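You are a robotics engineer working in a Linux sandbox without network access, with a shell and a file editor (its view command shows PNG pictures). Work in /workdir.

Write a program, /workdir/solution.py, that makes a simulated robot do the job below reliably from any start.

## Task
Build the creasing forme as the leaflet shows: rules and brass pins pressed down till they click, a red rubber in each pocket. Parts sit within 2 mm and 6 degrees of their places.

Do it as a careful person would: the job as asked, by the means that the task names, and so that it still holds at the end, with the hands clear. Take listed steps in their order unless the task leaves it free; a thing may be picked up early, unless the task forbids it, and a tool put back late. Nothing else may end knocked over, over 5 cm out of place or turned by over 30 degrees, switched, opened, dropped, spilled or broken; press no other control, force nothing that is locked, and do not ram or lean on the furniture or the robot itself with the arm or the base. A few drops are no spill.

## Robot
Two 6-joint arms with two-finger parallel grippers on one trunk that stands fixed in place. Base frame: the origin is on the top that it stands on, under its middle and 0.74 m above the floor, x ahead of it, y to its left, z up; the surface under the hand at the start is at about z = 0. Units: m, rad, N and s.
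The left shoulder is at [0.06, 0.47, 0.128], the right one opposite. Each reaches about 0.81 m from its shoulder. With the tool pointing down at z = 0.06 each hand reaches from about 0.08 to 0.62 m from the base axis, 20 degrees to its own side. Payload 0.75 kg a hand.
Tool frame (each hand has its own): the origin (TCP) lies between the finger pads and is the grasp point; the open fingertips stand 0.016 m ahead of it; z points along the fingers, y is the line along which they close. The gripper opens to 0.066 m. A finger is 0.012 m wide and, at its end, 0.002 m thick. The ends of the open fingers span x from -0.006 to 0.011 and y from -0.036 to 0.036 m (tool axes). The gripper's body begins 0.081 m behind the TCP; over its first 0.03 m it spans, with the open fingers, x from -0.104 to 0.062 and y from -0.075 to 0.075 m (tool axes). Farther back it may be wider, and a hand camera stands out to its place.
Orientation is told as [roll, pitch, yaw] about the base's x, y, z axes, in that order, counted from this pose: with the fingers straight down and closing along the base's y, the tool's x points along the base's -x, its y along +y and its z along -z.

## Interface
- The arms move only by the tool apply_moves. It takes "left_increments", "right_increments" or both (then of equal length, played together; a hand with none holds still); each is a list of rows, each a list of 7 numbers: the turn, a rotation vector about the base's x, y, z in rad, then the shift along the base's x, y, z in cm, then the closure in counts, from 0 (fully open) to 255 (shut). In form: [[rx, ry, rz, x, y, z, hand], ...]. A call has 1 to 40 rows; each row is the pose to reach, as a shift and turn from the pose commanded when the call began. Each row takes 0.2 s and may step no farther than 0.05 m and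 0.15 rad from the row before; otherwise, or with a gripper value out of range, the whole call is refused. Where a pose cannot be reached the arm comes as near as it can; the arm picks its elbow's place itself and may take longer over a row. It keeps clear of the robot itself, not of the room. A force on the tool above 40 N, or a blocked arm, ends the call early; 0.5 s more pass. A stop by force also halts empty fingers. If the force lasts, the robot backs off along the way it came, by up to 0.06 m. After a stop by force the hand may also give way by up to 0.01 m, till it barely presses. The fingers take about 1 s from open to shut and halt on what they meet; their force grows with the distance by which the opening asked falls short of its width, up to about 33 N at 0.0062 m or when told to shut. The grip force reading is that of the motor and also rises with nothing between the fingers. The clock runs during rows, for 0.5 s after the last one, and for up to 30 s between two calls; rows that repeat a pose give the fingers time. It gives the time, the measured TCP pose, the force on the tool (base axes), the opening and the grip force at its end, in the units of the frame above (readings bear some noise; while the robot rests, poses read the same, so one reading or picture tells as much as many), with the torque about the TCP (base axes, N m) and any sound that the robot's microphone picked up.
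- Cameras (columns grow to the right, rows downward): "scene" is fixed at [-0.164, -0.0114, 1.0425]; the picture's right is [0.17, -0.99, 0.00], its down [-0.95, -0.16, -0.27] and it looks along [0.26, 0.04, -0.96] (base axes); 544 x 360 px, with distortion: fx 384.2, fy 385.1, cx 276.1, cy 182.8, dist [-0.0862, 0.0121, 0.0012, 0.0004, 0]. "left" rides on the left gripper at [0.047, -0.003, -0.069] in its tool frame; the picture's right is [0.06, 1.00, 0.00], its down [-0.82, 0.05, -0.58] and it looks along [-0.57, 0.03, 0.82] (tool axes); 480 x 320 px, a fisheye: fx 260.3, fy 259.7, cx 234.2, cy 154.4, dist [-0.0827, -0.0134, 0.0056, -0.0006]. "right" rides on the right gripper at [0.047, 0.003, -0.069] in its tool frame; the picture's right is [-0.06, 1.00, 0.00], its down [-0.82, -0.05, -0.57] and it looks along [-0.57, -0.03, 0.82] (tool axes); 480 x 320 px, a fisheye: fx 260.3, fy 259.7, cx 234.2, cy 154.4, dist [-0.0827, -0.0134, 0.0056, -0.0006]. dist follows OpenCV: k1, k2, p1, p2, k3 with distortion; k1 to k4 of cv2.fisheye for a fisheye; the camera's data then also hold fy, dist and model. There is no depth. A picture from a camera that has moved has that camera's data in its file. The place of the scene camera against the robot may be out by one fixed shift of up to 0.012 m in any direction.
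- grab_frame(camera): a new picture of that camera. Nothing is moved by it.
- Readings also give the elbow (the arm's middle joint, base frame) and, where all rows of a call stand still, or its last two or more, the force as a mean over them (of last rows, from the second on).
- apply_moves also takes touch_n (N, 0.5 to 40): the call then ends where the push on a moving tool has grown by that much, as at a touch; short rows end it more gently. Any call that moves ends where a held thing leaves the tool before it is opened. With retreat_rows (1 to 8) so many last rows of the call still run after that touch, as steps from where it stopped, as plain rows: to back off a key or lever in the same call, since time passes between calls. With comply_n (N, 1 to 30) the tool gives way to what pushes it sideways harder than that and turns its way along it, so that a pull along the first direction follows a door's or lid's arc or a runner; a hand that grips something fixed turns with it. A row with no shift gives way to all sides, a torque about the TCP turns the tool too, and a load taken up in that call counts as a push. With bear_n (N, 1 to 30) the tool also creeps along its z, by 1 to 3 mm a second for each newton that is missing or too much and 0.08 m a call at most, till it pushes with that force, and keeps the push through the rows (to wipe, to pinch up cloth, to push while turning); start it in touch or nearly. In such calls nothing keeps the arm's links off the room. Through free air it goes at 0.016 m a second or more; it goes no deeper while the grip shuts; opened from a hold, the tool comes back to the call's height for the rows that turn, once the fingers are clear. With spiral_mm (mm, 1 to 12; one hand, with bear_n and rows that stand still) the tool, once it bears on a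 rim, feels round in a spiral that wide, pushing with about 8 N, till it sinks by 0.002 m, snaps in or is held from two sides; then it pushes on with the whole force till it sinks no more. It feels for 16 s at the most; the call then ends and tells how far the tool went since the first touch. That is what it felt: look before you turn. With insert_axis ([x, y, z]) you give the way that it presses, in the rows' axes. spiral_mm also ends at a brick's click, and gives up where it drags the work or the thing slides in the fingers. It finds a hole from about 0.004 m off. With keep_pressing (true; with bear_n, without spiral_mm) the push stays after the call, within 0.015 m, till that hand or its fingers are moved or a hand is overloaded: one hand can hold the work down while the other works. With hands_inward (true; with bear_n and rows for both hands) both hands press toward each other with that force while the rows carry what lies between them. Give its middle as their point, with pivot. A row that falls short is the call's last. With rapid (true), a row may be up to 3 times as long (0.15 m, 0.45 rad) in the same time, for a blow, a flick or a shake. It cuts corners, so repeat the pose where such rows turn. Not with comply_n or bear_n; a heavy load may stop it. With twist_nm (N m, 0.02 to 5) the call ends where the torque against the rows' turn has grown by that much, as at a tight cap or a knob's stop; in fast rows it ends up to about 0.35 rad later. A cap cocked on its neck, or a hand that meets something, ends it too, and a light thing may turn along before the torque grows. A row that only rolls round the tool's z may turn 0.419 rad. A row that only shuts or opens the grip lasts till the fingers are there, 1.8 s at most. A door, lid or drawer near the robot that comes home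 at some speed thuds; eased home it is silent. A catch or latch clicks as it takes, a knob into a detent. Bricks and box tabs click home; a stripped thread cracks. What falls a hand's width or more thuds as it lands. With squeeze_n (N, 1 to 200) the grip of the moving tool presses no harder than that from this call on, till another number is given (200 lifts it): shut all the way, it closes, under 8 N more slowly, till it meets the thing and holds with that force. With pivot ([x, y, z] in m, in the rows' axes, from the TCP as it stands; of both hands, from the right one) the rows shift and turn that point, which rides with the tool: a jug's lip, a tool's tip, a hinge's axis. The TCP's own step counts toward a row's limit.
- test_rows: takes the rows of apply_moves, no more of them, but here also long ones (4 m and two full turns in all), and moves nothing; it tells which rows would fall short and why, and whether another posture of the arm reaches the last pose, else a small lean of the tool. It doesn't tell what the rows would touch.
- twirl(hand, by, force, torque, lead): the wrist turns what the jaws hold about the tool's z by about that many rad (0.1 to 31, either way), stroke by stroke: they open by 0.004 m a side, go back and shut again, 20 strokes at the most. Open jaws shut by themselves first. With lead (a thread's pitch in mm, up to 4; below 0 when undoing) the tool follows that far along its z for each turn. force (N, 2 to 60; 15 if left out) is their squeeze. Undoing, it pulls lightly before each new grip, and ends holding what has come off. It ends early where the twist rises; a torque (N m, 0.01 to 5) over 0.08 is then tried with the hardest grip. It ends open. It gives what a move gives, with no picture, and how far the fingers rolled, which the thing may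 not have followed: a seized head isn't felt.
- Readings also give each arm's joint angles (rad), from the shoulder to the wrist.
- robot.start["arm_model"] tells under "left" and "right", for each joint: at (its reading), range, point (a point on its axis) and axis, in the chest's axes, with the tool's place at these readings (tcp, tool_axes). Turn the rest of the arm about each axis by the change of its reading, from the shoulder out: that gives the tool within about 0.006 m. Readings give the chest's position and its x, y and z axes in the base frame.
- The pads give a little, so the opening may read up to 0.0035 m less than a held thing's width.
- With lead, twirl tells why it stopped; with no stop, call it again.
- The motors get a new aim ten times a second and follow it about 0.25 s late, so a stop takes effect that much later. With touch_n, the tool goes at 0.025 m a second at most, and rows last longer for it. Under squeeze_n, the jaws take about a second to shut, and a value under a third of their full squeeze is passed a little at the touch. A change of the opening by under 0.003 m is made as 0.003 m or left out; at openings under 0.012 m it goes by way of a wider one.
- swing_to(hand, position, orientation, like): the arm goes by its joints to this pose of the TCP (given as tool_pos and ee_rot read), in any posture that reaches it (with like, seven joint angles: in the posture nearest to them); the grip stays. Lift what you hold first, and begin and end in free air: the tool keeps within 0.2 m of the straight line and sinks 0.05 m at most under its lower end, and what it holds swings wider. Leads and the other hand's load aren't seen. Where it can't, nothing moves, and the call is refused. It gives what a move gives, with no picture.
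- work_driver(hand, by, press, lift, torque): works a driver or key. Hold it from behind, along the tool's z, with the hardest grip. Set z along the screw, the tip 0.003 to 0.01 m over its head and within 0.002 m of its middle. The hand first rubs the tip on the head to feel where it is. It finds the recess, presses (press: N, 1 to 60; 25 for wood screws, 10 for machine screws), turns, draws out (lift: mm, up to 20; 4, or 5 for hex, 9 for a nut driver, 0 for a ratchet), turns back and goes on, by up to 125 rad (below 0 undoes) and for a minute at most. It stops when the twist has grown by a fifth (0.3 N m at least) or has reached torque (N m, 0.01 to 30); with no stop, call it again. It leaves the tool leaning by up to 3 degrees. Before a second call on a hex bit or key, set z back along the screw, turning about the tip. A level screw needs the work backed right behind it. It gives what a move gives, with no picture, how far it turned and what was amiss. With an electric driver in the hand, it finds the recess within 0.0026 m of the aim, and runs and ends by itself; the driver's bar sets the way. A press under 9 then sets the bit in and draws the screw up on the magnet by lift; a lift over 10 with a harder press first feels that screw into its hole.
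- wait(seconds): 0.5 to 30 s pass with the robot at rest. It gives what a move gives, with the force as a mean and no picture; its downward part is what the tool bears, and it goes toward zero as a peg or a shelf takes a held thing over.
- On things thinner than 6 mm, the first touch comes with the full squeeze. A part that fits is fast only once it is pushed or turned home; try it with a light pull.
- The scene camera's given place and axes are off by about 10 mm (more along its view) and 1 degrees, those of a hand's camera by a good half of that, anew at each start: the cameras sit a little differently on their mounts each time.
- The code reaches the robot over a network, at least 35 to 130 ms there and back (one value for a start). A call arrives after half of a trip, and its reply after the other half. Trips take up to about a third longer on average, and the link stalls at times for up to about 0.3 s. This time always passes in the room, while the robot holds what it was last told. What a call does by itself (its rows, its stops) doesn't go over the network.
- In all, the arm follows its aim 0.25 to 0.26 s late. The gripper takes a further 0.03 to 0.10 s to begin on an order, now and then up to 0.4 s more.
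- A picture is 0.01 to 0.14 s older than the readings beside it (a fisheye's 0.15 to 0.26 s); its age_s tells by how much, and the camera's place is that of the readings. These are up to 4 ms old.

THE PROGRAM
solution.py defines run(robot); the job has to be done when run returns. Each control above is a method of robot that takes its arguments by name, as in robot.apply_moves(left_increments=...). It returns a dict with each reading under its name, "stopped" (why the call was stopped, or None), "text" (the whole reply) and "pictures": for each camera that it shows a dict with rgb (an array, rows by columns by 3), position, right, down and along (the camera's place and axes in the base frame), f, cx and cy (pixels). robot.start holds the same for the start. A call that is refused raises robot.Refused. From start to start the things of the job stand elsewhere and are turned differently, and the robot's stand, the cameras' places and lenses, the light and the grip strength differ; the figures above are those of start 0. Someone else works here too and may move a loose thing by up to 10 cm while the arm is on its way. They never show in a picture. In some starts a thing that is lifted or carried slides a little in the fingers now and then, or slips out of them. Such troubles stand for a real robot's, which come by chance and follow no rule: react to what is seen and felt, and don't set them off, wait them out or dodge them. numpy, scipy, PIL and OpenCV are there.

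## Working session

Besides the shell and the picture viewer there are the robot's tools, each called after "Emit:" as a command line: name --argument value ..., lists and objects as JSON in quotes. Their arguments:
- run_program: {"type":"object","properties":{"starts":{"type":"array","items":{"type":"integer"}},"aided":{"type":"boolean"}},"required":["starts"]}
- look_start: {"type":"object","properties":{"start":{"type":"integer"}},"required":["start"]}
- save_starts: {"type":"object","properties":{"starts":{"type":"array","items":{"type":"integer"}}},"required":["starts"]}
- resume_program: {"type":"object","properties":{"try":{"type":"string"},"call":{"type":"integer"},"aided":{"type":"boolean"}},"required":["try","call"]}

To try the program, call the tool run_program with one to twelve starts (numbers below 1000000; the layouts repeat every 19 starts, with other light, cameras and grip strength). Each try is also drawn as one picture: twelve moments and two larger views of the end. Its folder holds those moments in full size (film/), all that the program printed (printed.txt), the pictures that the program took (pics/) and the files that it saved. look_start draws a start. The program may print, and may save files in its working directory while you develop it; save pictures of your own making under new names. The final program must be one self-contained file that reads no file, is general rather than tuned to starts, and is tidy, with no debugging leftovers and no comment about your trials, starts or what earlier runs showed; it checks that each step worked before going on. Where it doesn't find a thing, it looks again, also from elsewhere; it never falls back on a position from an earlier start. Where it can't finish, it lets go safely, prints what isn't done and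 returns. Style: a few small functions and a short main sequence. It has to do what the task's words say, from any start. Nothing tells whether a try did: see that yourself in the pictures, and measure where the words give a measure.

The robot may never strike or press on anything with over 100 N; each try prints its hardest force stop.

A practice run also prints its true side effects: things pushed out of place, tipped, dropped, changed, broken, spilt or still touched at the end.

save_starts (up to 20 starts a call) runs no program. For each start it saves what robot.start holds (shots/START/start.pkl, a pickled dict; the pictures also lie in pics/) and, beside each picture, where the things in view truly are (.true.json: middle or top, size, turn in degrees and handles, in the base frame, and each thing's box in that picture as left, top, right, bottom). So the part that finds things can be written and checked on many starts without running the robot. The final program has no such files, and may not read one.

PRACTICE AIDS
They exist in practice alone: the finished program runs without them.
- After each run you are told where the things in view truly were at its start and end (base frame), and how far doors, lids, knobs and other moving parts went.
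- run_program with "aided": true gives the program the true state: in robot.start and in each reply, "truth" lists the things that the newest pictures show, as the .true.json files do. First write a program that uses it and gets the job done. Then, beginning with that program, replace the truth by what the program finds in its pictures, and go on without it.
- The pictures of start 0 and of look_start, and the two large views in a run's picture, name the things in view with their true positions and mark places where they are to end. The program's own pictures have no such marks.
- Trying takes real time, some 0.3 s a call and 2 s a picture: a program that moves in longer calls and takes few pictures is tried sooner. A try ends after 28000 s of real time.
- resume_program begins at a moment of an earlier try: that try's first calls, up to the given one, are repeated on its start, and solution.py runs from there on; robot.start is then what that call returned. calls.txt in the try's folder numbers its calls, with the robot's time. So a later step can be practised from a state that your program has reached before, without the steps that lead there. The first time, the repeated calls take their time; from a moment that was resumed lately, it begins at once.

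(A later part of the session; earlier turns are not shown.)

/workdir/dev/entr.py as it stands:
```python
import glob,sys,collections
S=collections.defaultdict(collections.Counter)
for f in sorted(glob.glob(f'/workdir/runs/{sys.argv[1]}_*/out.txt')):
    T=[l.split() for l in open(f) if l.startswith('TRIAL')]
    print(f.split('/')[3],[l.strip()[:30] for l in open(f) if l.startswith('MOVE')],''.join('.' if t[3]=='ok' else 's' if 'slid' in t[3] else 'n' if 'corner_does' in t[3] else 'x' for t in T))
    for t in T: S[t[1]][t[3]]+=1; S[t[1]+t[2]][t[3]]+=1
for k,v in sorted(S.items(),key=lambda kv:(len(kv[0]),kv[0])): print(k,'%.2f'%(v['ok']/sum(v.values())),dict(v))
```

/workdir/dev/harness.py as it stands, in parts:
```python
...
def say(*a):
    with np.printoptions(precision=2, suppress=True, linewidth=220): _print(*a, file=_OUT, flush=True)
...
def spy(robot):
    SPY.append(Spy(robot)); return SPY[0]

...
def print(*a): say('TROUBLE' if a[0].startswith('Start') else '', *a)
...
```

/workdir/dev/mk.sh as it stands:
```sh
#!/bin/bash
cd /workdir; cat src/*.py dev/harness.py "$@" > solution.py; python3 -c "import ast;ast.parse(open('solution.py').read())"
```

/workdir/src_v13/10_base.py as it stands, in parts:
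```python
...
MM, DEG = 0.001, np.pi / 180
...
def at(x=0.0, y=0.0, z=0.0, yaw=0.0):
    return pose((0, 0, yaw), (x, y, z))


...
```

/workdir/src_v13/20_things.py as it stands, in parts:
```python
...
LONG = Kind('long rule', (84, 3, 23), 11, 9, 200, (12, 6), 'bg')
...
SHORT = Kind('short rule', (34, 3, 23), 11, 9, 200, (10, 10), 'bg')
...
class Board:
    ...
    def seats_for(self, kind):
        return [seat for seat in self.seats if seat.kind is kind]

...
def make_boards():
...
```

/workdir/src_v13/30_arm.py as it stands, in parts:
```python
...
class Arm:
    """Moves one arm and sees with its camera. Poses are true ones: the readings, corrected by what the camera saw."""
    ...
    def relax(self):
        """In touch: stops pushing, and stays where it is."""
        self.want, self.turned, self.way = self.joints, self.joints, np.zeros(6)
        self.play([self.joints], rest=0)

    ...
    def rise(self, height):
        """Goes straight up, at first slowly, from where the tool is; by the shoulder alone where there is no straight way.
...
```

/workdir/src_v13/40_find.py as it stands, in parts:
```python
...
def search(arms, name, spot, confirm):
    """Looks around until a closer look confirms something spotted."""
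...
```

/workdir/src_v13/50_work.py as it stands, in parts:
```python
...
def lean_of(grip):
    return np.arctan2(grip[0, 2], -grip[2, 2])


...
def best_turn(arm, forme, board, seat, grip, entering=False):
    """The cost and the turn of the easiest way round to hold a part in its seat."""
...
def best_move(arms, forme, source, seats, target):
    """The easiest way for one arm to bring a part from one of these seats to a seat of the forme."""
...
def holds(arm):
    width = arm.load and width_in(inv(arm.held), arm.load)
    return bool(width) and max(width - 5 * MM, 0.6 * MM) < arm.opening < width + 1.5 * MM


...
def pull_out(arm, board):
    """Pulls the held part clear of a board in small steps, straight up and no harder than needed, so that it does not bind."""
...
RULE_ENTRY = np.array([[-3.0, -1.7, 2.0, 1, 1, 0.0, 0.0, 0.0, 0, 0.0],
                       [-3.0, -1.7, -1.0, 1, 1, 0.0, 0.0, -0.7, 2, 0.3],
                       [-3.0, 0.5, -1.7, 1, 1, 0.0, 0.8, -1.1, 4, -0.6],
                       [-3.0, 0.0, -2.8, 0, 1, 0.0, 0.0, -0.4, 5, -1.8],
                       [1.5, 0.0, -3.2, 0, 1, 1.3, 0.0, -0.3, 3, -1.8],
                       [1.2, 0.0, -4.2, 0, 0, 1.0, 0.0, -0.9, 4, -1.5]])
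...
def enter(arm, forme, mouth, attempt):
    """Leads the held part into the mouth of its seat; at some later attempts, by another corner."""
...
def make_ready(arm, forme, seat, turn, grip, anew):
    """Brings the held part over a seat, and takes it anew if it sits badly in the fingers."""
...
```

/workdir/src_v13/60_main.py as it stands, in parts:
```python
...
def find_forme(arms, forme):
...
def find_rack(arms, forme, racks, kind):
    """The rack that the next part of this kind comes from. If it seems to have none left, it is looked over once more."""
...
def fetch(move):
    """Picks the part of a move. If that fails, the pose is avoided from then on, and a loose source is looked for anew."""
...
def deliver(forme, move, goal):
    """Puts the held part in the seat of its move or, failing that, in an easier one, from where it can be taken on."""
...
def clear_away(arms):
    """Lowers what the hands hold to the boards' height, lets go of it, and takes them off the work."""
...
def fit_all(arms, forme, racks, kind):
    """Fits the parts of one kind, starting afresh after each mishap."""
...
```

Emit:
run_program --starts '[3806,3817,3816,3810,3818,3801,3813,3824]' --aided true

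```text
start 3806: the program ran to its end; ended at 2079 s after 2247 calls; force stops 0; side effects: none; picture: runs/056_start3806/film.png
truly, at the start (base frame, m): ejection rubber middle [0.067, -0.202, 0.009], turned -47.0 degrees; ejection rubber middle [0.097, -0.158, 0.009], turned -113.0 degrees; ejection rubber middle [0.093, -0.26, 0.009], turned -103.0 degrees; long creasing rule middle [0.222, 0.39, 0.022], turned -76.0 degrees; long creasing rule middle [0.231, 0.355, 0.022], turned -76.0 degrees; long creasing rule middle [0.239, 0.32, 0.022], turned -76.0 degrees; long creasing rule middle [0.248, 0.285, 0.022], turned -76.0 degrees; medium creasing rule middle [0.211, -0.226, 0.022], turned -105.0 degrees; medium creasing rule middle [0.245, -0.235, 0.022], turned -105.0 degrees; medium creasing rule middle [0.28, -0.245, 0.022], turned -105.0 degrees; medium creasing rule middle [0.315, -0.254, 0.022], turned -105.0 degrees; short creasing rule middle [0.191, -0.298, 0.022], turned -105.0 degrees; short creasing rule middle [0.226, -0.307, 0.022], turned -105.0 degrees; short creasing rule middle [0.261, -0.316, 0.022], turned -105.0 degrees; short creasing rule middle [0.296, -0.326, 0.022], turned -105.0 degrees; brass lay pin middle [0.149, 0.362, 0.022], turned -76.0 degrees
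truly, at the end (base frame, m): ejection rubber middle [0.067, -0.202, 0.009], turned -47.0 degrees; ejection rubber middle [0.097, -0.158, 0.009], turned -113.0 degrees; ejection rubber middle [0.093, -0.26, 0.009], turned -103.0 degrees; long creasing rule middle [0.175, 0.05, 0.017], turned -90.0 degrees; long creasing rule middle [0.175, 0.11, 0.017], turned -90.0 degrees; long creasing rule middle [0.239, 0.32, 0.022], turned -76.0 degrees; long creasing rule middle [0.248, 0.285, 0.022], turned -76.0 degrees; medium creasing rule middle [0.21, -0.226, 0.022], turned -105.0 degrees; medium creasing rule middle [0.245, -0.235, 0.022], turned -105.0 degrees; medium creasing rule middle [0.128, -0.019, 0.023], turned -90.0 degrees; medium creasing rule middle [0.315, -0.254, 0.022], turned -105.0 degrees; short creasing rule middle [0.191, -0.298, 0.022], turned -105.0 degrees; short creasing rule middle [0.226, -0.307, 0.022], turned -105.0 degrees; short creasing rule middle [0.261, -0.316, 0.022], turned -105.0 degrees; short creasing rule middle [0.296, -0.326, 0.022], turned -105.0 degrees; brass lay pin middle [0.149, 0.362, 0.022], turned -76.0 degrees

start 3817: the program ran to its end; ended at 1925 s after 1990 calls; force stops 0; side effects: none; picture: runs/056_start3817/film.png
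truly, at the start (base frame, m): ejection rubber middle [0.022, -0.178, 0.009], turned -93.0 degrees; ejection rubber middle [-0.001, -0.224, 0.009], turned -92.0 degrees; ejection rubber middle [0.041, -0.32, 0.009], turned -92.0 degrees; ejection rubber middle [0.127, -0.348, 0.009], turned -127.0 degrees; long creasing rule middle [0.116, 0.317, 0.022], turned -99.0 degrees; long creasing rule middle [0.111, 0.281, 0.022], turned -99.0 degrees; long creasing rule middle [0.105, 0.245, 0.022], turned -99.0 degrees; long creasing rule middle [0.1, 0.21, 0.022], turned -99.0 degrees; medium creasing rule middle [0.207, -0.252, 0.022], turned -63.0 degrees; medium creasing rule middle [0.239, -0.236, 0.022], turned -63.0 degrees; medium creasing rule middle [0.271, -0.219, 0.022], turned -63.0 degrees; medium creasing rule middle [0.303, -0.203, 0.022], turned -63.0 degrees; short creasing rule middle [0.24, -0.318, 0.022], turned -63.0 degrees; short creasing rule middle [0.272, -0.302, 0.022], turned -63.0 degrees; short creasing rule middle [0.304, -0.286, 0.022], turned -63.0 degrees; short creasing rule middle [0.336, -0.269, 0.022], turned -63.0 degrees
truly, at the end (base frame, m): ejection rubber middle [0.022, -0.178, 0.009], turned -93.0 degrees; ejection rubber middle [-0.001, -0.224, 0.009], turned -92.0 degrees; ejection rubber middle [0.041, -0.32, 0.009], turned -92.0 degrees; ejection rubber middle [0.127, -0.348, 0.009], turned -127.0 degrees; long creasing rule middle [0.116, 0.317, 0.022], turned -99.0 degrees; long creasing rule middle [0.175, 0.05, 0.017], turned -90.0 degrees; long creasing rule middle [0.175, 0.11, 0.017], turned -90.0 degrees; long creasing rule middle [0.1, 0.21, 0.022], turned -99.0 degrees; medium creasing rule middle [0.238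, -0.236, 0.022], turned -63.0 degrees; medium creasing rule middle [0.27, -0.22, 0.022], turned -63.0 degrees; medium creasing rule middle [0.302, -0.204, 0.022], turned -63.0 degrees; short creasing rule middle [0.239, -0.318, 0.022], turned -63.0 degrees; short creasing rule middle [0.271, -0.302, 0.022], turned -63.0 degrees; short creasing rule middle [0.303, -0.286, 0.022], turned -63.0 degrees; short creasing rule middle [0.336, -0.27, 0.022], turned -63.0 degrees; short rule holder middle [0.268, -0.256, 0.009], turned -63.0 degrees

start 3816: the program ran to its end; ended at 1994 s after 2194 calls; force stops 0; side effects: none; picture: runs/056_start3816/film.png
truly, at the start (base frame, m): ejection rubber middle [0.025, -0.092, 0.009], turned -86.0 degrees; ejection rubber middle [0.144, -0.305, 0.009], turned -129.0 degrees; ejection rubber middle [0.069, -0.227, 0.009], turned -96.0 degrees; ejection rubber middle [0.016, -0.252, 0.009], turned -101.0 degrees; long creasing rule middle [0.261, 0.37, 0.022], turned -54.0 degrees; long creasing rule middle [0.282, 0.341, 0.022], turned -54.0 degrees; long creasing rule middle [0.304, 0.312, 0.022], turned -54.0 degrees; long creasing rule middle [0.325, 0.283, 0.022], turned -54.0 degrees; medium creasing rule middle [0.215, -0.224, 0.022], turned -89.0 degrees; medium creasing rule middle [0.251, -0.224, 0.022], turned -89.0 degrees; medium creasing rule middle [0.287, -0.223, 0.022], turned -89.0 degrees; medium creasing rule middle [0.323, -0.223, 0.022], turned -89.0 degrees; short creasing rule middle [0.216, -0.298, 0.022], turned -89.0 degrees; short creasing rule middle [0.252, -0.298, 0.022], turned -89.0 degrees; short creasing rule middle [0.288, -0.297, 0.022], turned -89.0 degrees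; short creasing rule middle [0.324, -0.297, 0.022], turned -89.0 degrees
truly, at the end (base frame, m): ejection rubber middle [0.025, -0.092, 0.009], turned -86.0 degrees; ejection rubber middle [0.144, -0.305, 0.009], turned -129.0 degrees; ejection rubber middle [0.069, -0.227, 0.009], turned -96.0 degrees; ejection rubber middle [0.016, -0.252, 0.009], turned -101.0 degrees; long creasing rule middle [0.175, 0.05, 0.017], turned -90.0 degrees; long creasing rule middle [0.175, 0.11, 0.017], turned -90.0 degrees; long creasing rule middle [0.303, 0.312, 0.022], turned -54.0 degrees; long creasing rule middle [0.324, 0.282, 0.022], turned -54.0 degrees; medium creasing rule middle [0.128, -0.017, 0.023], turned -90.0 degrees; medium creasing rule middle [0.251, -0.224, 0.022], turned -89.0 degrees; medium creasing rule middle [0.287, -0.223, 0.022], turned -89.0 degrees; medium creasing rule middle [0.323, -0.223, 0.022], turned -89.0 degrees; short creasing rule middle [0.216, -0.298, 0.022], turned -89.0 degrees; short creasing rule middle [0.252, -0.298, 0.022], turned -89.0 degrees; short creasing rule middle [0.288, -0.297, 0.022], turned -89.0 degrees; short creasing rule middle [0.324, -0.297, 0.022], turned -89.0 degrees

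start 3810: the program ran to its end; ended at 2394 s after 2379 calls; force stops 0; side effects: none; picture: runs/056_start3810/film.png
truly, at the start (base frame, m): ejection rubber middle [0.01, -0.221, 0.009], turned -114.0 degrees; ejection rubber middle [0.142, -0.185, 0.009], turned -132.0 degrees; ejection rubber middle [0.043, -0.31, 0.009], turned -79.0 degrees; ejection rubber middle [0.122, -0.261, 0.009], turned -100.0 degrees; long creasing rule middle [0.218, 0.372, 0.022], turned -72.0 degrees; long creasing rule middle [0.229, 0.338, 0.022], turned -72.0 degrees; long creasing rule middle [0.24, 0.303, 0.022], turned -72.0 degrees; long creasing rule middle [0.251, 0.269, 0.022], turned -72.0 degrees; medium creasing rule middle [0.243, -0.26, 0.022], turned -100.0 degrees; medium creasing rule middle [0.279, -0.266, 0.022], turned -100.0 degrees; medium creasing rule middle [0.314, -0.272, 0.022], turned -100.0 degrees; medium creasing rule middle [0.35, -0.278, 0.022], turned -100.0 degrees; short creasing rule middle [0.231, -0.332, 0.022], turned -100.0 degrees; short creasing rule middle [0.266, -0.339, 0.022], turned -100.0 degrees; short creasing rule middle [0.302, -0.345, 0.022], turned -100.0 degrees; short creasing rule middle [0.337, -0.351, 0.022], turned -100.0 degrees
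truly, at the end (base frame, m): ejection rubber middle [0.01, -0.221, 0.009], turned -114.0 degrees; ejection rubber middle [0.142, -0.185, 0.009], turned -132.0 degrees; ejection rubber middle [0.043, -0.31, 0.009], turned -79.0 degrees; ejection rubber middle [0.122, -0.261, 0.009], turned -100.0 degrees; long creasing rule middle [0.175, 0.05, 0.017], turned -90.0 degrees; long creasing rule middle [0.175, 0.11, 0.017], turned -90.0 degrees; long creasing rule middle [0.241, 0.303, 0.022], turned -72.0 degrees; long creasing rule middle [0.252, 0.269, 0.022], turned -73.0 degrees; medium creasing rule middle [0.128, -0.018, 0.023], turned -90.0 degrees; medium creasing rule middle [0.278, -0.266, 0.022], turned -100.0 degrees; medium creasing rule middle [0.314, -0.272, 0.022], turned -100.0 degrees; medium creasing rule middle [0.349, -0.278, 0.022], turned -100.0 degrees; short creasing rule middle [0.23, -0.332, 0.022], turned -100.0 degrees; short creasing rule middle [0.266, -0.339, 0.022], turned -100.0 degrees; short creasing rule middle [0.301, -0.345, 0.022], turned -100.0 degrees; short creasing rule middle [0.337, -0.351, 0.022], turned -100.0 degrees

start 3818: the program ran to its end; ended at 2073 s after 2225 calls; force stops 0; side effects: none; picture: runs/056_start3818/film.png
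truly, at the start (base frame, m): ejection rubber middle [0.016, -0.107, 0.009], turned -78.0 degrees; ejection rubber middle [0.135, -0.275, 0.009], turned -93.0 degrees; ejection rubber middle [0.132, -0.324, 0.009], turned -87.0 degrees; ejection rubber middle [0.091, -0.267, 0.009], turned -89.0 degrees; long creasing rule middle [0.15, 0.318, 0.022], turned -95.0 degrees; long creasing rule middle [0.147, 0.282, 0.022], turned -95.0 degrees; long creasing rule middle [0.143, 0.247, 0.022], turned -95.0 degrees; long creasing rule middle [0.14, 0.211, 0.022], turned -95.0 degrees; medium creasing rule middle [0.208, -0.27, 0.022], turned -86.0 degrees; medium creasing rule middle [0.244, -0.268, 0.022], turned -86.0 degrees; medium creasing rule middle [0.28, -0.265, 0.022], turned -86.0 degrees; medium creasing rule middle [0.316, -0.262, 0.022], turned -86.0 degrees; short creasing rule middle [0.214, -0.344, 0.022], turned -86.0 degrees; short creasing rule middle [0.249, -0.342, 0.022], turned -86.0 degrees; short creasing rule middle [0.285, -0.339, 0.022], turned -86.0 degrees; short creasing rule middle [0.321, -0.336, 0.022], turned -86.0 degrees
truly, at the end (base frame, m): ejection rubber middle [0.016, -0.107, 0.009], turned -78.0 degrees; ejection rubber middle [0.135, -0.275, 0.009], turned -93.0 degrees; ejection rubber middle [0.132, -0.324, 0.009], turned -87.0 degrees; ejection rubber middle [0.091, -0.267, 0.009], turned -89.0 degrees; long creasing rule middle [0.15, 0.318, 0.022], turned -95.0 degrees; long creasing rule middle [0.175, 0.05, 0.017], turned -90.0 degrees; long creasing rule middle [0.175, 0.11, 0.017], turned -90.0 degrees; long creasing rule middle [0.141, 0.211, 0.022], turned -95.0 degrees; medium creasing rule middle [0.117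, -0.017, 0.018], turned -90.0 degrees; medium creasing rule middle [0.245, -0.267, 0.022], turned -86.0 degrees; medium creasing rule middle [0.281, -0.264, 0.022], turned -86.0 degrees; medium creasing rule middle [0.317, -0.262, 0.022], turned -86.0 degrees; short creasing rule middle [0.214, -0.343, 0.022], turned -86.0 degrees; short creasing rule middle [0.25, -0.341, 0.022], turned -86.0 degrees; short creasing rule middle [0.285, -0.338, 0.022], turned -86.0 degrees; short creasing rule middle [0.321, -0.336, 0.022], turned -86.0 degrees

start 3801: the program ran to its end; ended at 1960 s after 2123 calls; force stops 0; side effects: none; picture: runs/056_start3801/film.png
truly, at the start (base frame, m): ejection rubber middle [0.032, -0.115, 0.009], turned -63.0 degrees; ejection rubber middle [0.002, -0.272, 0.009], turned -66.0 degrees; ejection rubber middle [0.073, -0.222, 0.009], turned -53.0 degrees; ejection rubber middle [0.061, -0.329, 0.009], turned -67.0 degrees; long creasing rule middle [0.202, 0.383, 0.022], turned -54.0 degrees; long creasing rule middle [0.223, 0.354, 0.022], turned -54.0 degrees; long creasing rule middle [0.244, 0.325, 0.022], turned -54.0 degrees; long creasing rule middle [0.266, 0.296, 0.022], turned -54.0 degrees; medium creasing rule middle [0.176, -0.31, 0.022], turned -68.0 degrees; medium creasing rule middle [0.209, -0.297, 0.022], turned -68.0 degrees; medium creasing rule middle [0.242, -0.283, 0.022], turned -68.0 degrees; medium creasing rule middle [0.276, -0.27, 0.022], turned -68.0 degrees; short creasing rule middle [0.204, -0.379, 0.022], turned -68.0 degrees; short creasing rule middle [0.237, -0.365, 0.022], turned -68.0 degrees; short creasing rule middle [0.27, -0.352, 0.022], turned -68.0 degrees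; short creasing rule middle [0.304, -0.338, 0.022], turned -68.0 degrees
truly, at the end (base frame, m): ejection rubber middle [0.032, -0.115, 0.009], turned -63.0 degrees; ejection rubber middle [0.002, -0.272, 0.009], turned -66.0 degrees; ejection rubber middle [0.073, -0.222, 0.009], turned -53.0 degrees; ejection rubber middle [0.061, -0.329, 0.009], turned -67.0 degrees; long creasing rule middle [0.175, 0.05, 0.017], turned -90.0 degrees; long creasing rule middle [0.175, 0.11, 0.017], turned -90.0 degrees; long creasing rule middle [0.244, 0.325, 0.022], turned -54.0 degrees; long creasing rule middle [0.266, 0.296, 0.022], turned -54.0 degrees; medium creasing rule middle [0.128, -0.02, 0.023], turned -90.0 degrees; medium creasing rule middle [0.209, -0.296, 0.022], turned -68.0 degrees; medium creasing rule middle [0.243, -0.282, 0.022], turned -68.0 degrees; medium creasing rule middle [0.276, -0.269, 0.022], turned -68.0 degrees; short creasing rule middle [0.203, -0.378, 0.022], turned -68.0 degrees; short creasing rule middle [0.237, -0.365, 0.022], turned -68.0 degrees; short creasing rule middle [0.27, -0.351, 0.022], turned -68.0 degrees; short creasing rule middle [0.303, -0.338, 0.022], turned -68.0 degrees

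start 3813: the program ran to its end; ended at 1967 s after 2169 calls; force stops 0; side effects: none; picture: runs/056_start3813/film.png
truly, at the start (base frame, m): ejection rubber middle [0.317, 0.09, 0.009], turned 63.0 degrees; ejection rubber middle [0.257, 0.16, 0.009], turned 99.0 degrees; ejection rubber middle [0.345, 0.254, 0.009], turned 75.0 degrees; ejection rubber middle [0.274, 0.218, 0.009], turned 123.0 degrees; long creasing rule middle [0.199, -0.356, 0.022], turned 59.0 degrees; long creasing rule middle [0.218, -0.325, 0.022], turned 59.0 degrees; long creasing rule middle [0.236, -0.294, 0.022], turned 59.0 degrees; long creasing rule middle [0.255, -0.263, 0.022], turned 59.0 degrees; medium creasing rule middle [0.16, 0.164, 0.022], turned 97.0 degrees; medium creasing rule middle [0.124, 0.16, 0.022], turned 97.0 degrees; medium creasing rule middle [0.088, 0.156, 0.022], turned 97.0 degrees; medium creasing rule middle [0.053, 0.151, 0.022], turned 97.0 degrees; short creasing rule middle [0.151, 0.238, 0.022], turned 97.0 degrees; short creasing rule middle [0.079, 0.229, 0.022], turned 97.0 degrees; short creasing rule middle [0.044, 0.225, 0.022], turned 97.0 degrees; brass lay pin middle [0.269, -0.388, 0.022], turned 59.0 degrees
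truly, at the end (base frame, m): ejection rubber middle [0.317, 0.09, 0.009], turned 63.0 degrees; ejection rubber middle [0.257, 0.16, 0.009], turned 99.0 degrees; ejection rubber middle [0.345, 0.254, 0.009], turned 75.0 degrees; ejection rubber middle [0.274, 0.218, 0.009], turned 123.0 degrees; long creasing rule middle [0.175, -0.1, 0.017], turned 90.0 degrees; long creasing rule middle [0.175, -0.16, 0.017], turned 90.0 degrees; long creasing rule middle [0.235, -0.296, 0.022], turned 59.0 degrees; long creasing rule middle [0.253, -0.265, 0.022], turned 59.0 degrees; medium creasing rule middle [0.226, -0.034, 0.029], turned 90.0 degrees; medium creasing rule middle [0.126, 0.16, 0.022], turned 97.0 degrees; medium creasing rule middle [0.09, 0.156, 0.022], turned 97.0 degrees; medium creasing rule middle [0.054, 0.151, 0.022], turned 97.0 degrees; short creasing rule middle [0.081, 0.229, 0.022], turned 97.0 degrees; short creasing rule middle [0.045, 0.225, 0.022], turned 97.0 degrees; brass lay pin middle [0.268, -0.39, 0.022], turned 59.0 degrees; brass lay pin middle [0.291, -0.351, 0.022], turned 59.0 degrees

start 3824: the program ran to its end; ended at 2122 s after 2236 calls; force stops 0; side effects: none; picture: runs/056_start3824/film.png
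truly, at the start (base frame, m): ejection rubber middle [0.562, 0.158, 0.009], turned 129.0 degrees; ejection rubber middle [0.562, 0.217, 0.009], turned 102.0 degrees; ejection rubber middle [0.598, 0.274, 0.009], turned 126.0 degrees; ejection rubber middle [0.541, 0.373, 0.009], turned 103.0 degrees; long creasing rule middle [0.36, -0.373, 0.022], turned 72.0 degrees; long creasing rule middle [0.371, -0.338, 0.022], turned 72.0 degrees; long creasing rule middle [0.382, -0.304, 0.022], turned 72.0 degrees; long creasing rule middle [0.393, -0.27, 0.022], turned 72.0 degrees; medium creasing rule middle [0.455, 0.27, 0.022], turned 89.0 degrees; medium creasing rule middle [0.419, 0.27, 0.022], turned 89.0 degrees; medium creasing rule middle [0.383, 0.271, 0.022], turned 89.0 degrees; medium creasing rule middle [0.347, 0.272, 0.022], turned 89.0 degrees; short creasing rule middle [0.457, 0.344, 0.022], turned 89.0 degrees; short creasing rule middle [0.421, 0.344, 0.022], turned 89.0 degrees; short creasing rule middle [0.385, 0.345, 0.022], turned 89.0 degrees; short creasing rule middle [0.349, 0.346, 0.022], turned 89.0 degrees
truly, at the end (base frame, m): ejection rubber middle [0.562, 0.158, 0.009], turned 129.0 degrees; ejection rubber middle [0.562, 0.217, 0.009], turned 102.0 degrees; ejection rubber middle [0.598, 0.274, 0.009], turned 126.0 degrees; ejection rubber middle [0.541, 0.373, 0.009], turned 103.0 degrees; long creasing rule middle [0.425, -0.05, 0.017], turned 90.0 degrees; long creasing rule middle [0.425, -0.11, 0.017], turned 90.0 degrees; long creasing rule middle [0.382, -0.305, 0.022], turned 73.0 degrees; long creasing rule middle [0.393, -0.27, 0.022], turned 73.0 degrees; medium creasing rule middle [0.475, 0.017, 0.029], turned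 91.0 degrees; medium creasing rule middle [0.419, 0.27, 0.022], turned 89.0 degrees; medium creasing rule middle [0.383, 0.271, 0.022], turned 89.0 degrees; medium creasing rule middle [0.347, 0.272, 0.022], turned 89.0 degrees; short creasing rule middle [0.457, 0.344, 0.022], turned 89.0 degrees; short creasing rule middle [0.421, 0.344, 0.022], turned 89.0 degrees; short creasing rule middle [0.385, 0.345, 0.022], turned 89.0 degrees; short creasing rule middle [0.349, 0.346, 0.022], turned 89.0 degrees
```

```bash
cd /workdir && python3 dev/entr.py 056 | sed 's/the_corner_//g'
```

```text
056_start3801 ['MOVE right 2.3358202920243687 '] s.sn....n......n...n.......n.....n.............nn...n.......
056_start3806 ['MOVE right 2.2456406745165003 '] ..n.....nn.....s...n..........s.................n..nn...n...
056_start3810 ['MOVE right 2.241193999264029 2'] sn...n.s...........n..........sss.n.........n............n..
056_start3813 ['MOVE left 5.348404560640569 20'] n...ss.nn......nnnnn.nsn......nn.nn.n.n......nnn.n..n.n.....
056_start3816 ['MOVE right 2.339452936897045 2'] s.s....n........s....n.n...n..s..n.........n.s......s.......
056_start3817 ['MOVE right 2.2496651739227547 '] ss.s.s.n.s.....s...ss.........sss....ns......s...ss.nn....n.
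056_start3818 ['MOVE right 2.2671967095921572 '] s.s.....s......s.ns...........s.s...n.nn.n.........n.s..n.n.
056_start3824 ['MOVE left 3.6079702520972896 2'] .....s...nn.n.....n..ss...s......s.......s.........nn.s.....
A 0.72 {'slid_over_the': 20, 'ok': 69, 'does_not_sink': 7}
F 0.78 {'ok': 75, 'does_not_sink': 14, 'slid_over_the': 7}
G 0.71 {'slid_over_the': 10, 'ok': 68, 'does_not_sink': 18}
H 0.74 {'does_not_sink': 19, 'ok': 71, 'slid_over_the': 6}
I 0.82 {'ok': 79, 'does_not_sink': 12, 'slid_over_the': 5}
A0 0.38 {'slid_over_the': 15, 'does_not_sink': 5, 'ok': 12}
A1 0.81 {'ok': 26, 'does_not_sink': 1, 'slid_over_the': 5}
A2 0.97 {'ok': 31, 'does_not_sink': 1}
F0 0.75 {'ok': 24, 'does_not_sink': 4, 'slid_over_the': 4}
F1 0.75 {'ok': 24, 'does_not_sink': 7, 'slid_over_the': 1}
F2 0.84 {'ok': 27, 'does_not_sink': 3, 'slid_over_the': 2}
G0 0.66 {'slid_over_the': 6, 'ok': 21, 'does_not_sink': 5}
G1 0.59 {'ok': 19, 'does_not_sink': 9, 'slid_over_the': 4}
G2 0.88 {'ok': 28, 'does_not_sink': 4}
H0 0.66 {'does_not_sink': 8, 'ok': 21, 'slid_over_the': 3}
H1 0.66 {'does_not_sink': 8, 'ok': 21, 'slid_over_the': 3}
H2 0.91 {'ok': 29, 'does_not_sink': 3}
I0 0.69 {'ok': 22, 'does_not_sink': 7, 'slid_over_the': 3}
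I1 0.81 {'ok': 26, 'does_not_sink': 4, 'slid_over_the': 2}
I2 0.97 {'ok': 31, 'does_not_sink': 1}
```

```bash
cd /workdir && cat > dev/att3.py <<'E'
"""stage sequences of entries that match"""
import glob,re,sys
want=sys.argv[1]
for run in sys.argv[2:]:
  for f in sorted(glob.glob(f'/workdir/runs/{run}_*/out.txt')):
    key=None; lay=int(f.split('start')[1].split('/')[0])%19; cur=None
    flip='F' if lay in (3,12,13,14) else 'far' if lay==5 else 'N'
    for l in open(f):
        m=re.match(r"(.*) \[\('(\w+)', ([\d.]+), (\d+), array\(\[(.*)\]\)",l)
        if m: key=(m[1][:3],m[5].replace(' ','').replace('.',''),flip,m[2][0]); cur=None
        elif 'GAVE UP' in l: key=None
        elif key and l.startswith('  enter'): cur=' '.join(key+(l[l.index('['):l.index(']')+1].replace(' ',''),)); st=[]; a=l.split()[1]
        elif cur and l.startswith('    stage'):
            v=[float(x) for x in l[l.index('[')+1:l.index(']')].split()]; m=re.search(r'y(-?\d+) t(\d+) \[([\d.]+), ',l)
            st.append('%.1f %.1f %.1f'%tuple(v)+(' y%d t%s z%d'%(int(m[1])%180,m[2],float(m[3])*1000) if m else ''))
        elif cur and l.startswith(('  failed','  placed')):
            if cur==want: print(lay,a,'ok' if 'placed' in l else 'NO',' | '.join(st)[:170])
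            cur=None
E
python3 dev/att3.py "sho -20,-47 N r [-1-1]" 047 048 051 054 | head -22; echo; python3 dev/att3.py "sho -20,47 N r [-11]" 047 048 051 054 | grep NO
```

```text
2 0 NO -4.9 -1.7 0.0 y90 t14 z17 | -4.1 0.8 -0.7 y90 t15 z16 | -4.5 -0.1 -3.0 y90 t8 z14 | -0.2 0.2 -2.2 y90 t10 z15 | 2.0 2.4 -0.0 y90 t0 z17
2 1 NO -2.5 -1.4 -0.4 y90 t14 z17 | -2.8 -1.0 -0.7 y89 t14 z17 | -3.3 -1.2 -0.8 y90 t6 z17 | -3.9 -1.1 -1.2 y90 t5 z17
2 3 NO -2.9 -1.5 -0.3 y90 t14 z17 | -3.3 0.7 -1.4 y90 t13 z16 | -3.7 -0.3 -1.8 y90 t5 z16 | -2.8 0.1 -3.9 y90 t5 z14 | 1.8 0.3 -0.9 y90 t7 z17 | 2.5 0.4 -0.9 y90 t8 z17
2 5 NO -2.8 -1.3 -0.8 y90 t13 z17 | -2.8 -0.9 -0.9 y89 t14 z17 | -3.2 -1.1 -1.0 y90 t6 z17 | -3.0 0.0 -4.2 y89 t6 z14 | 0.4 0.0 -2.1 y90 t11 z15 | 4.3 0.2 0.3 y89 t1 z17
4 0 ok -2.8 -0.9 0.8 y90 t15 z18 | -3.8 -0.9 0.7 y90 t15 z17 | -3.2 0.2 -1.4 y90 t16 z16 | -3.6 -0.1 -4.0 y90 t10 z13 | -0.6 -0.2 -4.7 y90 t11 z12 | 0.4 -0.0 -4.3 y90 t1 z13
18 0 NO -3.3 -2.0 -0.3 y89 t14 z17 | -4.5 -1.6 -1.3 y90 t13 z17 | -3.4 -0.2 -2.7 y90 t5 z15 | 2.6 -0.1 -0.8 y90 t8 z17 | 3.1 0.6 -0.8 y90 t8 z17
18 1 NO -3.1 -2.5 -0.3 y90 t14 z17 | -2.1 0.1 -2.6 y89 t14 z15 | -1.9 -0.2 -3.8 y89 t7 z13 | 0.6 -0.2 -1.6 y90 t11 z15 | 0.7 -0.2 -1.4 y90 t11 z15
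1 0 NO -2.4 -1.9 -0.3 y90 t14 z17 | -2.5 -1.4 -0.5 y90 t14 z17 | -2.6 0.3 -1.1 y90 t14 z16 | -3.5 -0.3 -3.4 y90 t6 z14 | -0.1 -0.5 -1.3 y90 t11 z16 | -0.1 -0.4 -1.2 y90 t12 z16
1 1 NO -3.4 -3.5 -0.2 y90 t14 z17 | -3.4 -2.8 -0.3 y90 t15 z17 | -3.6 -2.7 -0.5 y90 t14 z17 | -5.0 -2.9 -1.6 y90 t3 z17 | -5.6 -2.9 -2.2 y90 t2 z17 | 1.1 -1.4 -2.1 y90 t3 z17 | 
1 3 NO -1.1 -0.6 -3.1 y90 t14 z14 | -1.1 -0.6 -3.3 y89 t14 z13 | -1.9 -0.2 -4.2 y90 t8 z13 | 0.6 -0.1 -1.1 y90 t12 z15 | 0.8 -0.1 -0.9 y90 t13 z15
1 0 ok -2.6 -1.4 -0.4 y90 t14 z17 | -2.5 2.7 -0.3 y90 t14 z17 | -2.7 2.9 -0.4 y90 t14 z17 | -4.9 1.8 -1.3 y90 t4 z17 | -4.8 -0.1 -3.7 y90 t5 z14 | -1.3 -0.2 -3.0 y90 t6 z15 | -0
10 0 NO -4.0 -0.8 -1.1 y90 t14 z16 | -3.2 0.1 -1.4 y89 t14 z16 | -4.2 -0.0 -3.4 y90 t8 z14 | 0.5 0.7 -0.5 y90 t10 z17 | -0.2 0.3 -1.1 y89 t10 z16
10 1 NO -4.3 -1.5 0.8 y89 t14 z18 | -3.8 -1.6 -0.3 y89 t14 z17 | -3.8 0.2 -1.8 y89 t14 z15 | -3.0 0.2 -4.0 y89 t8 z13 | 2.3 0.9 -0.1 y89 t10 z17 | 3.6 0.9 -0.2 y89 t10 z17
15 0 NO -3.3 -1.2 -0.2 y90 t14 z17 | -3.2 0.6 -0.8 y90 t15 z16 | -2.9 -0.1 -4.0 y90 t8 z13 | -0.1 -0.0 -2.1 y90 t11 z15 | 3.2 1.0 0.4 y90 t2 z17
15 1 NO -3.4 -0.7 -1.7 y90 t14 z15 | -3.4 -0.5 -3.5 y90 t14 z13 | -1.7 -0.5 -5.9 y90 t11 z11 | -1.9 -0.5 -3.2 y90 t11 z14 | 0.5 -0.5 -1.5 y90 t13 z15 | 0.5 -0.5 -1.5 y90 t13 z15
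1 0 NO -2.8 -1.3 -0.3 y90 t14 z17 | -3.1 -0.9 -0.7 y90 t14 z17 | -3.7 0.1 -2.4 y90 t7 z15 | 2.6 -0.5 -0.5 y90 t8 z17 | 2.4 -0.4 -0.5 y90 t9 z17
1 1 NO -1.8 -0.5 -2.1 y89 t14 z15 | -0.8 -0.4 -3.5 y90 t14 z13 | -2.2 -0.1 -4.4 y90 t7 z13 | 0.1 -0.2 -1.7 y90 t11 z15 | 0.1 -0.2 -1.6 y90 t12 z15
10 0 NO -2.8 -2.3 -0.2 y90 t14 z17 | -3.8 1.2 -0.3 y90 t14 z17 | -4.3 1.2 -0.8 y90 t14 z17 | -4.2 0.3 -3.6 y90 t6 z14 | 3.0 0.8 -0.5 y90 t9 z17 | 2.5 1.1 -0.5 y90 t9 z17
10 1 ok -2.3 -1.8 -0.3 y90 t15 z17 | -1.8 1.0 -0.3 y90 t15 z17 | -1.7 1.1 -0.3 y90 t15 z17 | -1.2 0.1 -4.0 y90 t10 z13 | -0.3 -0.1 -4.3 y90 t12 z12 | 0.5 -0.1 -6.8 y90 t2 z10
15 0 ok -3.2 0.0 -0.8 y90 t15 z16 | -3.1 -0.4 -3.1 y90 t15 z14 | -3.5 -0.4 -3.3 y90 t8 z14 | -0.3 -0.3 -2.1 y90 t10 z15 | 0.4 -0.4 -3.2 y90 t2 z14

0 0 NO -2.5 -2.1 -0.1 y90 t14 z17 | -3.6 0.4 -0.9 y90 t14 z16 | -3.5 2.2 -0.1 y90 t10 z17 | -4.4 1.7 -0.6 y90 t9 z17
0 1 NO -3.1 -0.7 -3.5 y90 t14 z13 | -3.3 -0.7 -3.9 y90 t14 z13 | -2.1 -0.0 -5.5 y90 t9 z12 | -2.3 0.1 -4.5 y90 t9 z13 | -0.6 0.1 -5.0 y90 t10 z12 | 0.2 -0.1 -3.3 y90 t11 z13 | 1
11 0 NO -3.9 -1.2 -0.4 y90 t15 z17 | -4.5 0.6 -0.8 y90 t14 z16 | -4.2 2.7 -0.2 y89 t10 z17 | -5.7 1.9 -0.9 y89 t7 z17
6 0 NO -3.2 -1.9 1.2 y90 t15 z18 | -3.5 -2.1 -0.1 y90 t15 z17 | -2.7 0.7 -0.7 y91 t16 z16 | -4.3 1.6 0.0 y90 t11 z17 | -4.7 1.5 -0.3 y90 t10 z17
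16 0 NO -4.1 -1.4 0.8 y89 t14 z18 | -3.7 -2.3 0.3 y89 t14 z17 | -5.3 2.3 -0.3 y89 t14 z17 | -5.3 2.3 -0.3 y89 t14 z17 | -5.5 2.0 -0.3 y90 t10 z17 | -5.4 1.7 -0.4 y89 t9 z17
17 0 NO -1.9 -0.3 -1.6 y90 t15 z15 | -3.4 0.1 -1.2 y90 t16 z16 | -4.2 2.4 0.1 y90 t12 z17 | -4.9 1.8 -0.0 y90 t10 z17
17 1 NO -3.4 -1.2 -0.2 y90 t16 z17 | -3.3 0.9 -0.1 y90 t16 z17 | -4.0 3.1 -0.0 y90 t16 z17 | -4.6 2.9 -0.2 y90 t12 z17 | -4.6 2.9 -0.3 y90 t9 z17
8 0 NO -2.6 -2.3 -0.2 y89 t14 z17 | -3.4 -1.8 -0.8 y90 t14 z17 | -1.2 -0.2 -2.0 y90 t8 z16 | -1.1 -0.3 -1.9 y90 t8 z16 | 0.7 -0.4 -1.0 y90 t2 z16
8 0 NO -4.0 -2.0 -0.2 y90 t14 z17 | -4.7 0.9 -0.7 y90 t15 z17 | -4.5 2.0 -0.1 y90 t10 z17 | -5.3 1.8 -0.8 y90 t9 z17
17 0 NO -3.3 -1.6 -0.4 y90 t16 z17 | -4.0 0.6 -0.7 y90 t17 z16 | -4.1 1.7 -0.1 y90 t12 z17 | -4.7 1.5 -0.4 y90 t10 z17
17 1 NO -3.2 -1.4 -0.3 y89 t14 z17 | -4.5 0.8 -0.6 y90 t15 z16 | -4.0 2.9 -0.1 y90 t10 z17 | -4.9 2.4 -0.7 y90 t8 z17
```

```bash
cd /workdir && cat > dev/entab.py <<'E'


BASE_ENTRY = RULE_ENTRY.copy()
def variant(name):
    E = BASE_ENTRY.copy()
    E[1:, 7] -= dict(A=0, I=(1.8, 1.8, 1.2, 0, 0), J=(1.8, 1.8, 1.2, 1.2, 0.8), K=(0.8, 0.8, 0.8, 0.8, 0.6))[name]
    if name != 'A': E[2, 8] = 7
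    RULE_ENTRY[:] = E

def trials(arms, forme, racks, kind, plan_, count):
    rack = find_rack(arms, forme, racks, kind)
    seats = forme.seats_for(kind)
    move = best_move(arms, forme, rack, [s for s in rack.seats_for(kind) if s.full], seats[plan_[0][0]])
    say('MOVE', move.arm.side, move.cost, np.degrees(lean_of(move.grip)))
    fetch(move); arm = move.arm
    pull_out(arm, rack)
    for n in range(count):
        name, (k, attempt) = 'AIJK'[n % 4], plan_[n // 4 % len(plan_)]
        seat = seats[k]
        variant(name)
        cost, turn = best_turn(arm, forme, forme, seat, move.grip, True)
        if cost > 7: continue
        try:
            arm.rise(30 * MM if n else 55 * MM)
            make_ready(arm, forme, seat, turn, move.grip, False)
            enter(arm, forme, seat.pose @ at(yaw=turn), attempt)
            result = 'ok'
            arm.relax(); pull_out(arm, forme)
        except Trouble as t:
            result = str(t)[:24].replace(' ', '_')
        say('TRIAL', kind.name[0] + name, '%d%d' % (k, attempt), result)
        if not holds(arm): return
    variant('A')
    deliver(forme, move, move.target)

def run(robot):
    robot = spy(robot)
    arms = [Arm(robot, side) for side in ('left', 'right')]
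    arms[0].other, arms[1].other = arms[::-1]
    forme, racks = make_boards()
    find_forme(arms, forme)
    with suppress(Trouble):
        trials(arms, forme, racks, LONG, [(0, 0), (2, 0), (0, 0)], 24)
    variant('A')
    fit_all(arms, forme, racks, LONG)
    with suppress(Trouble):
        trials(arms, forme, racks, SHORT, [(1, 0), (0, 0), (1, 2), (0, 0), (1, 0), (0, 2)], 48)
    say('END')
    clear_away(arms)
E
dev/mk.sh dev/entab.py
```

```text
(no output)
```

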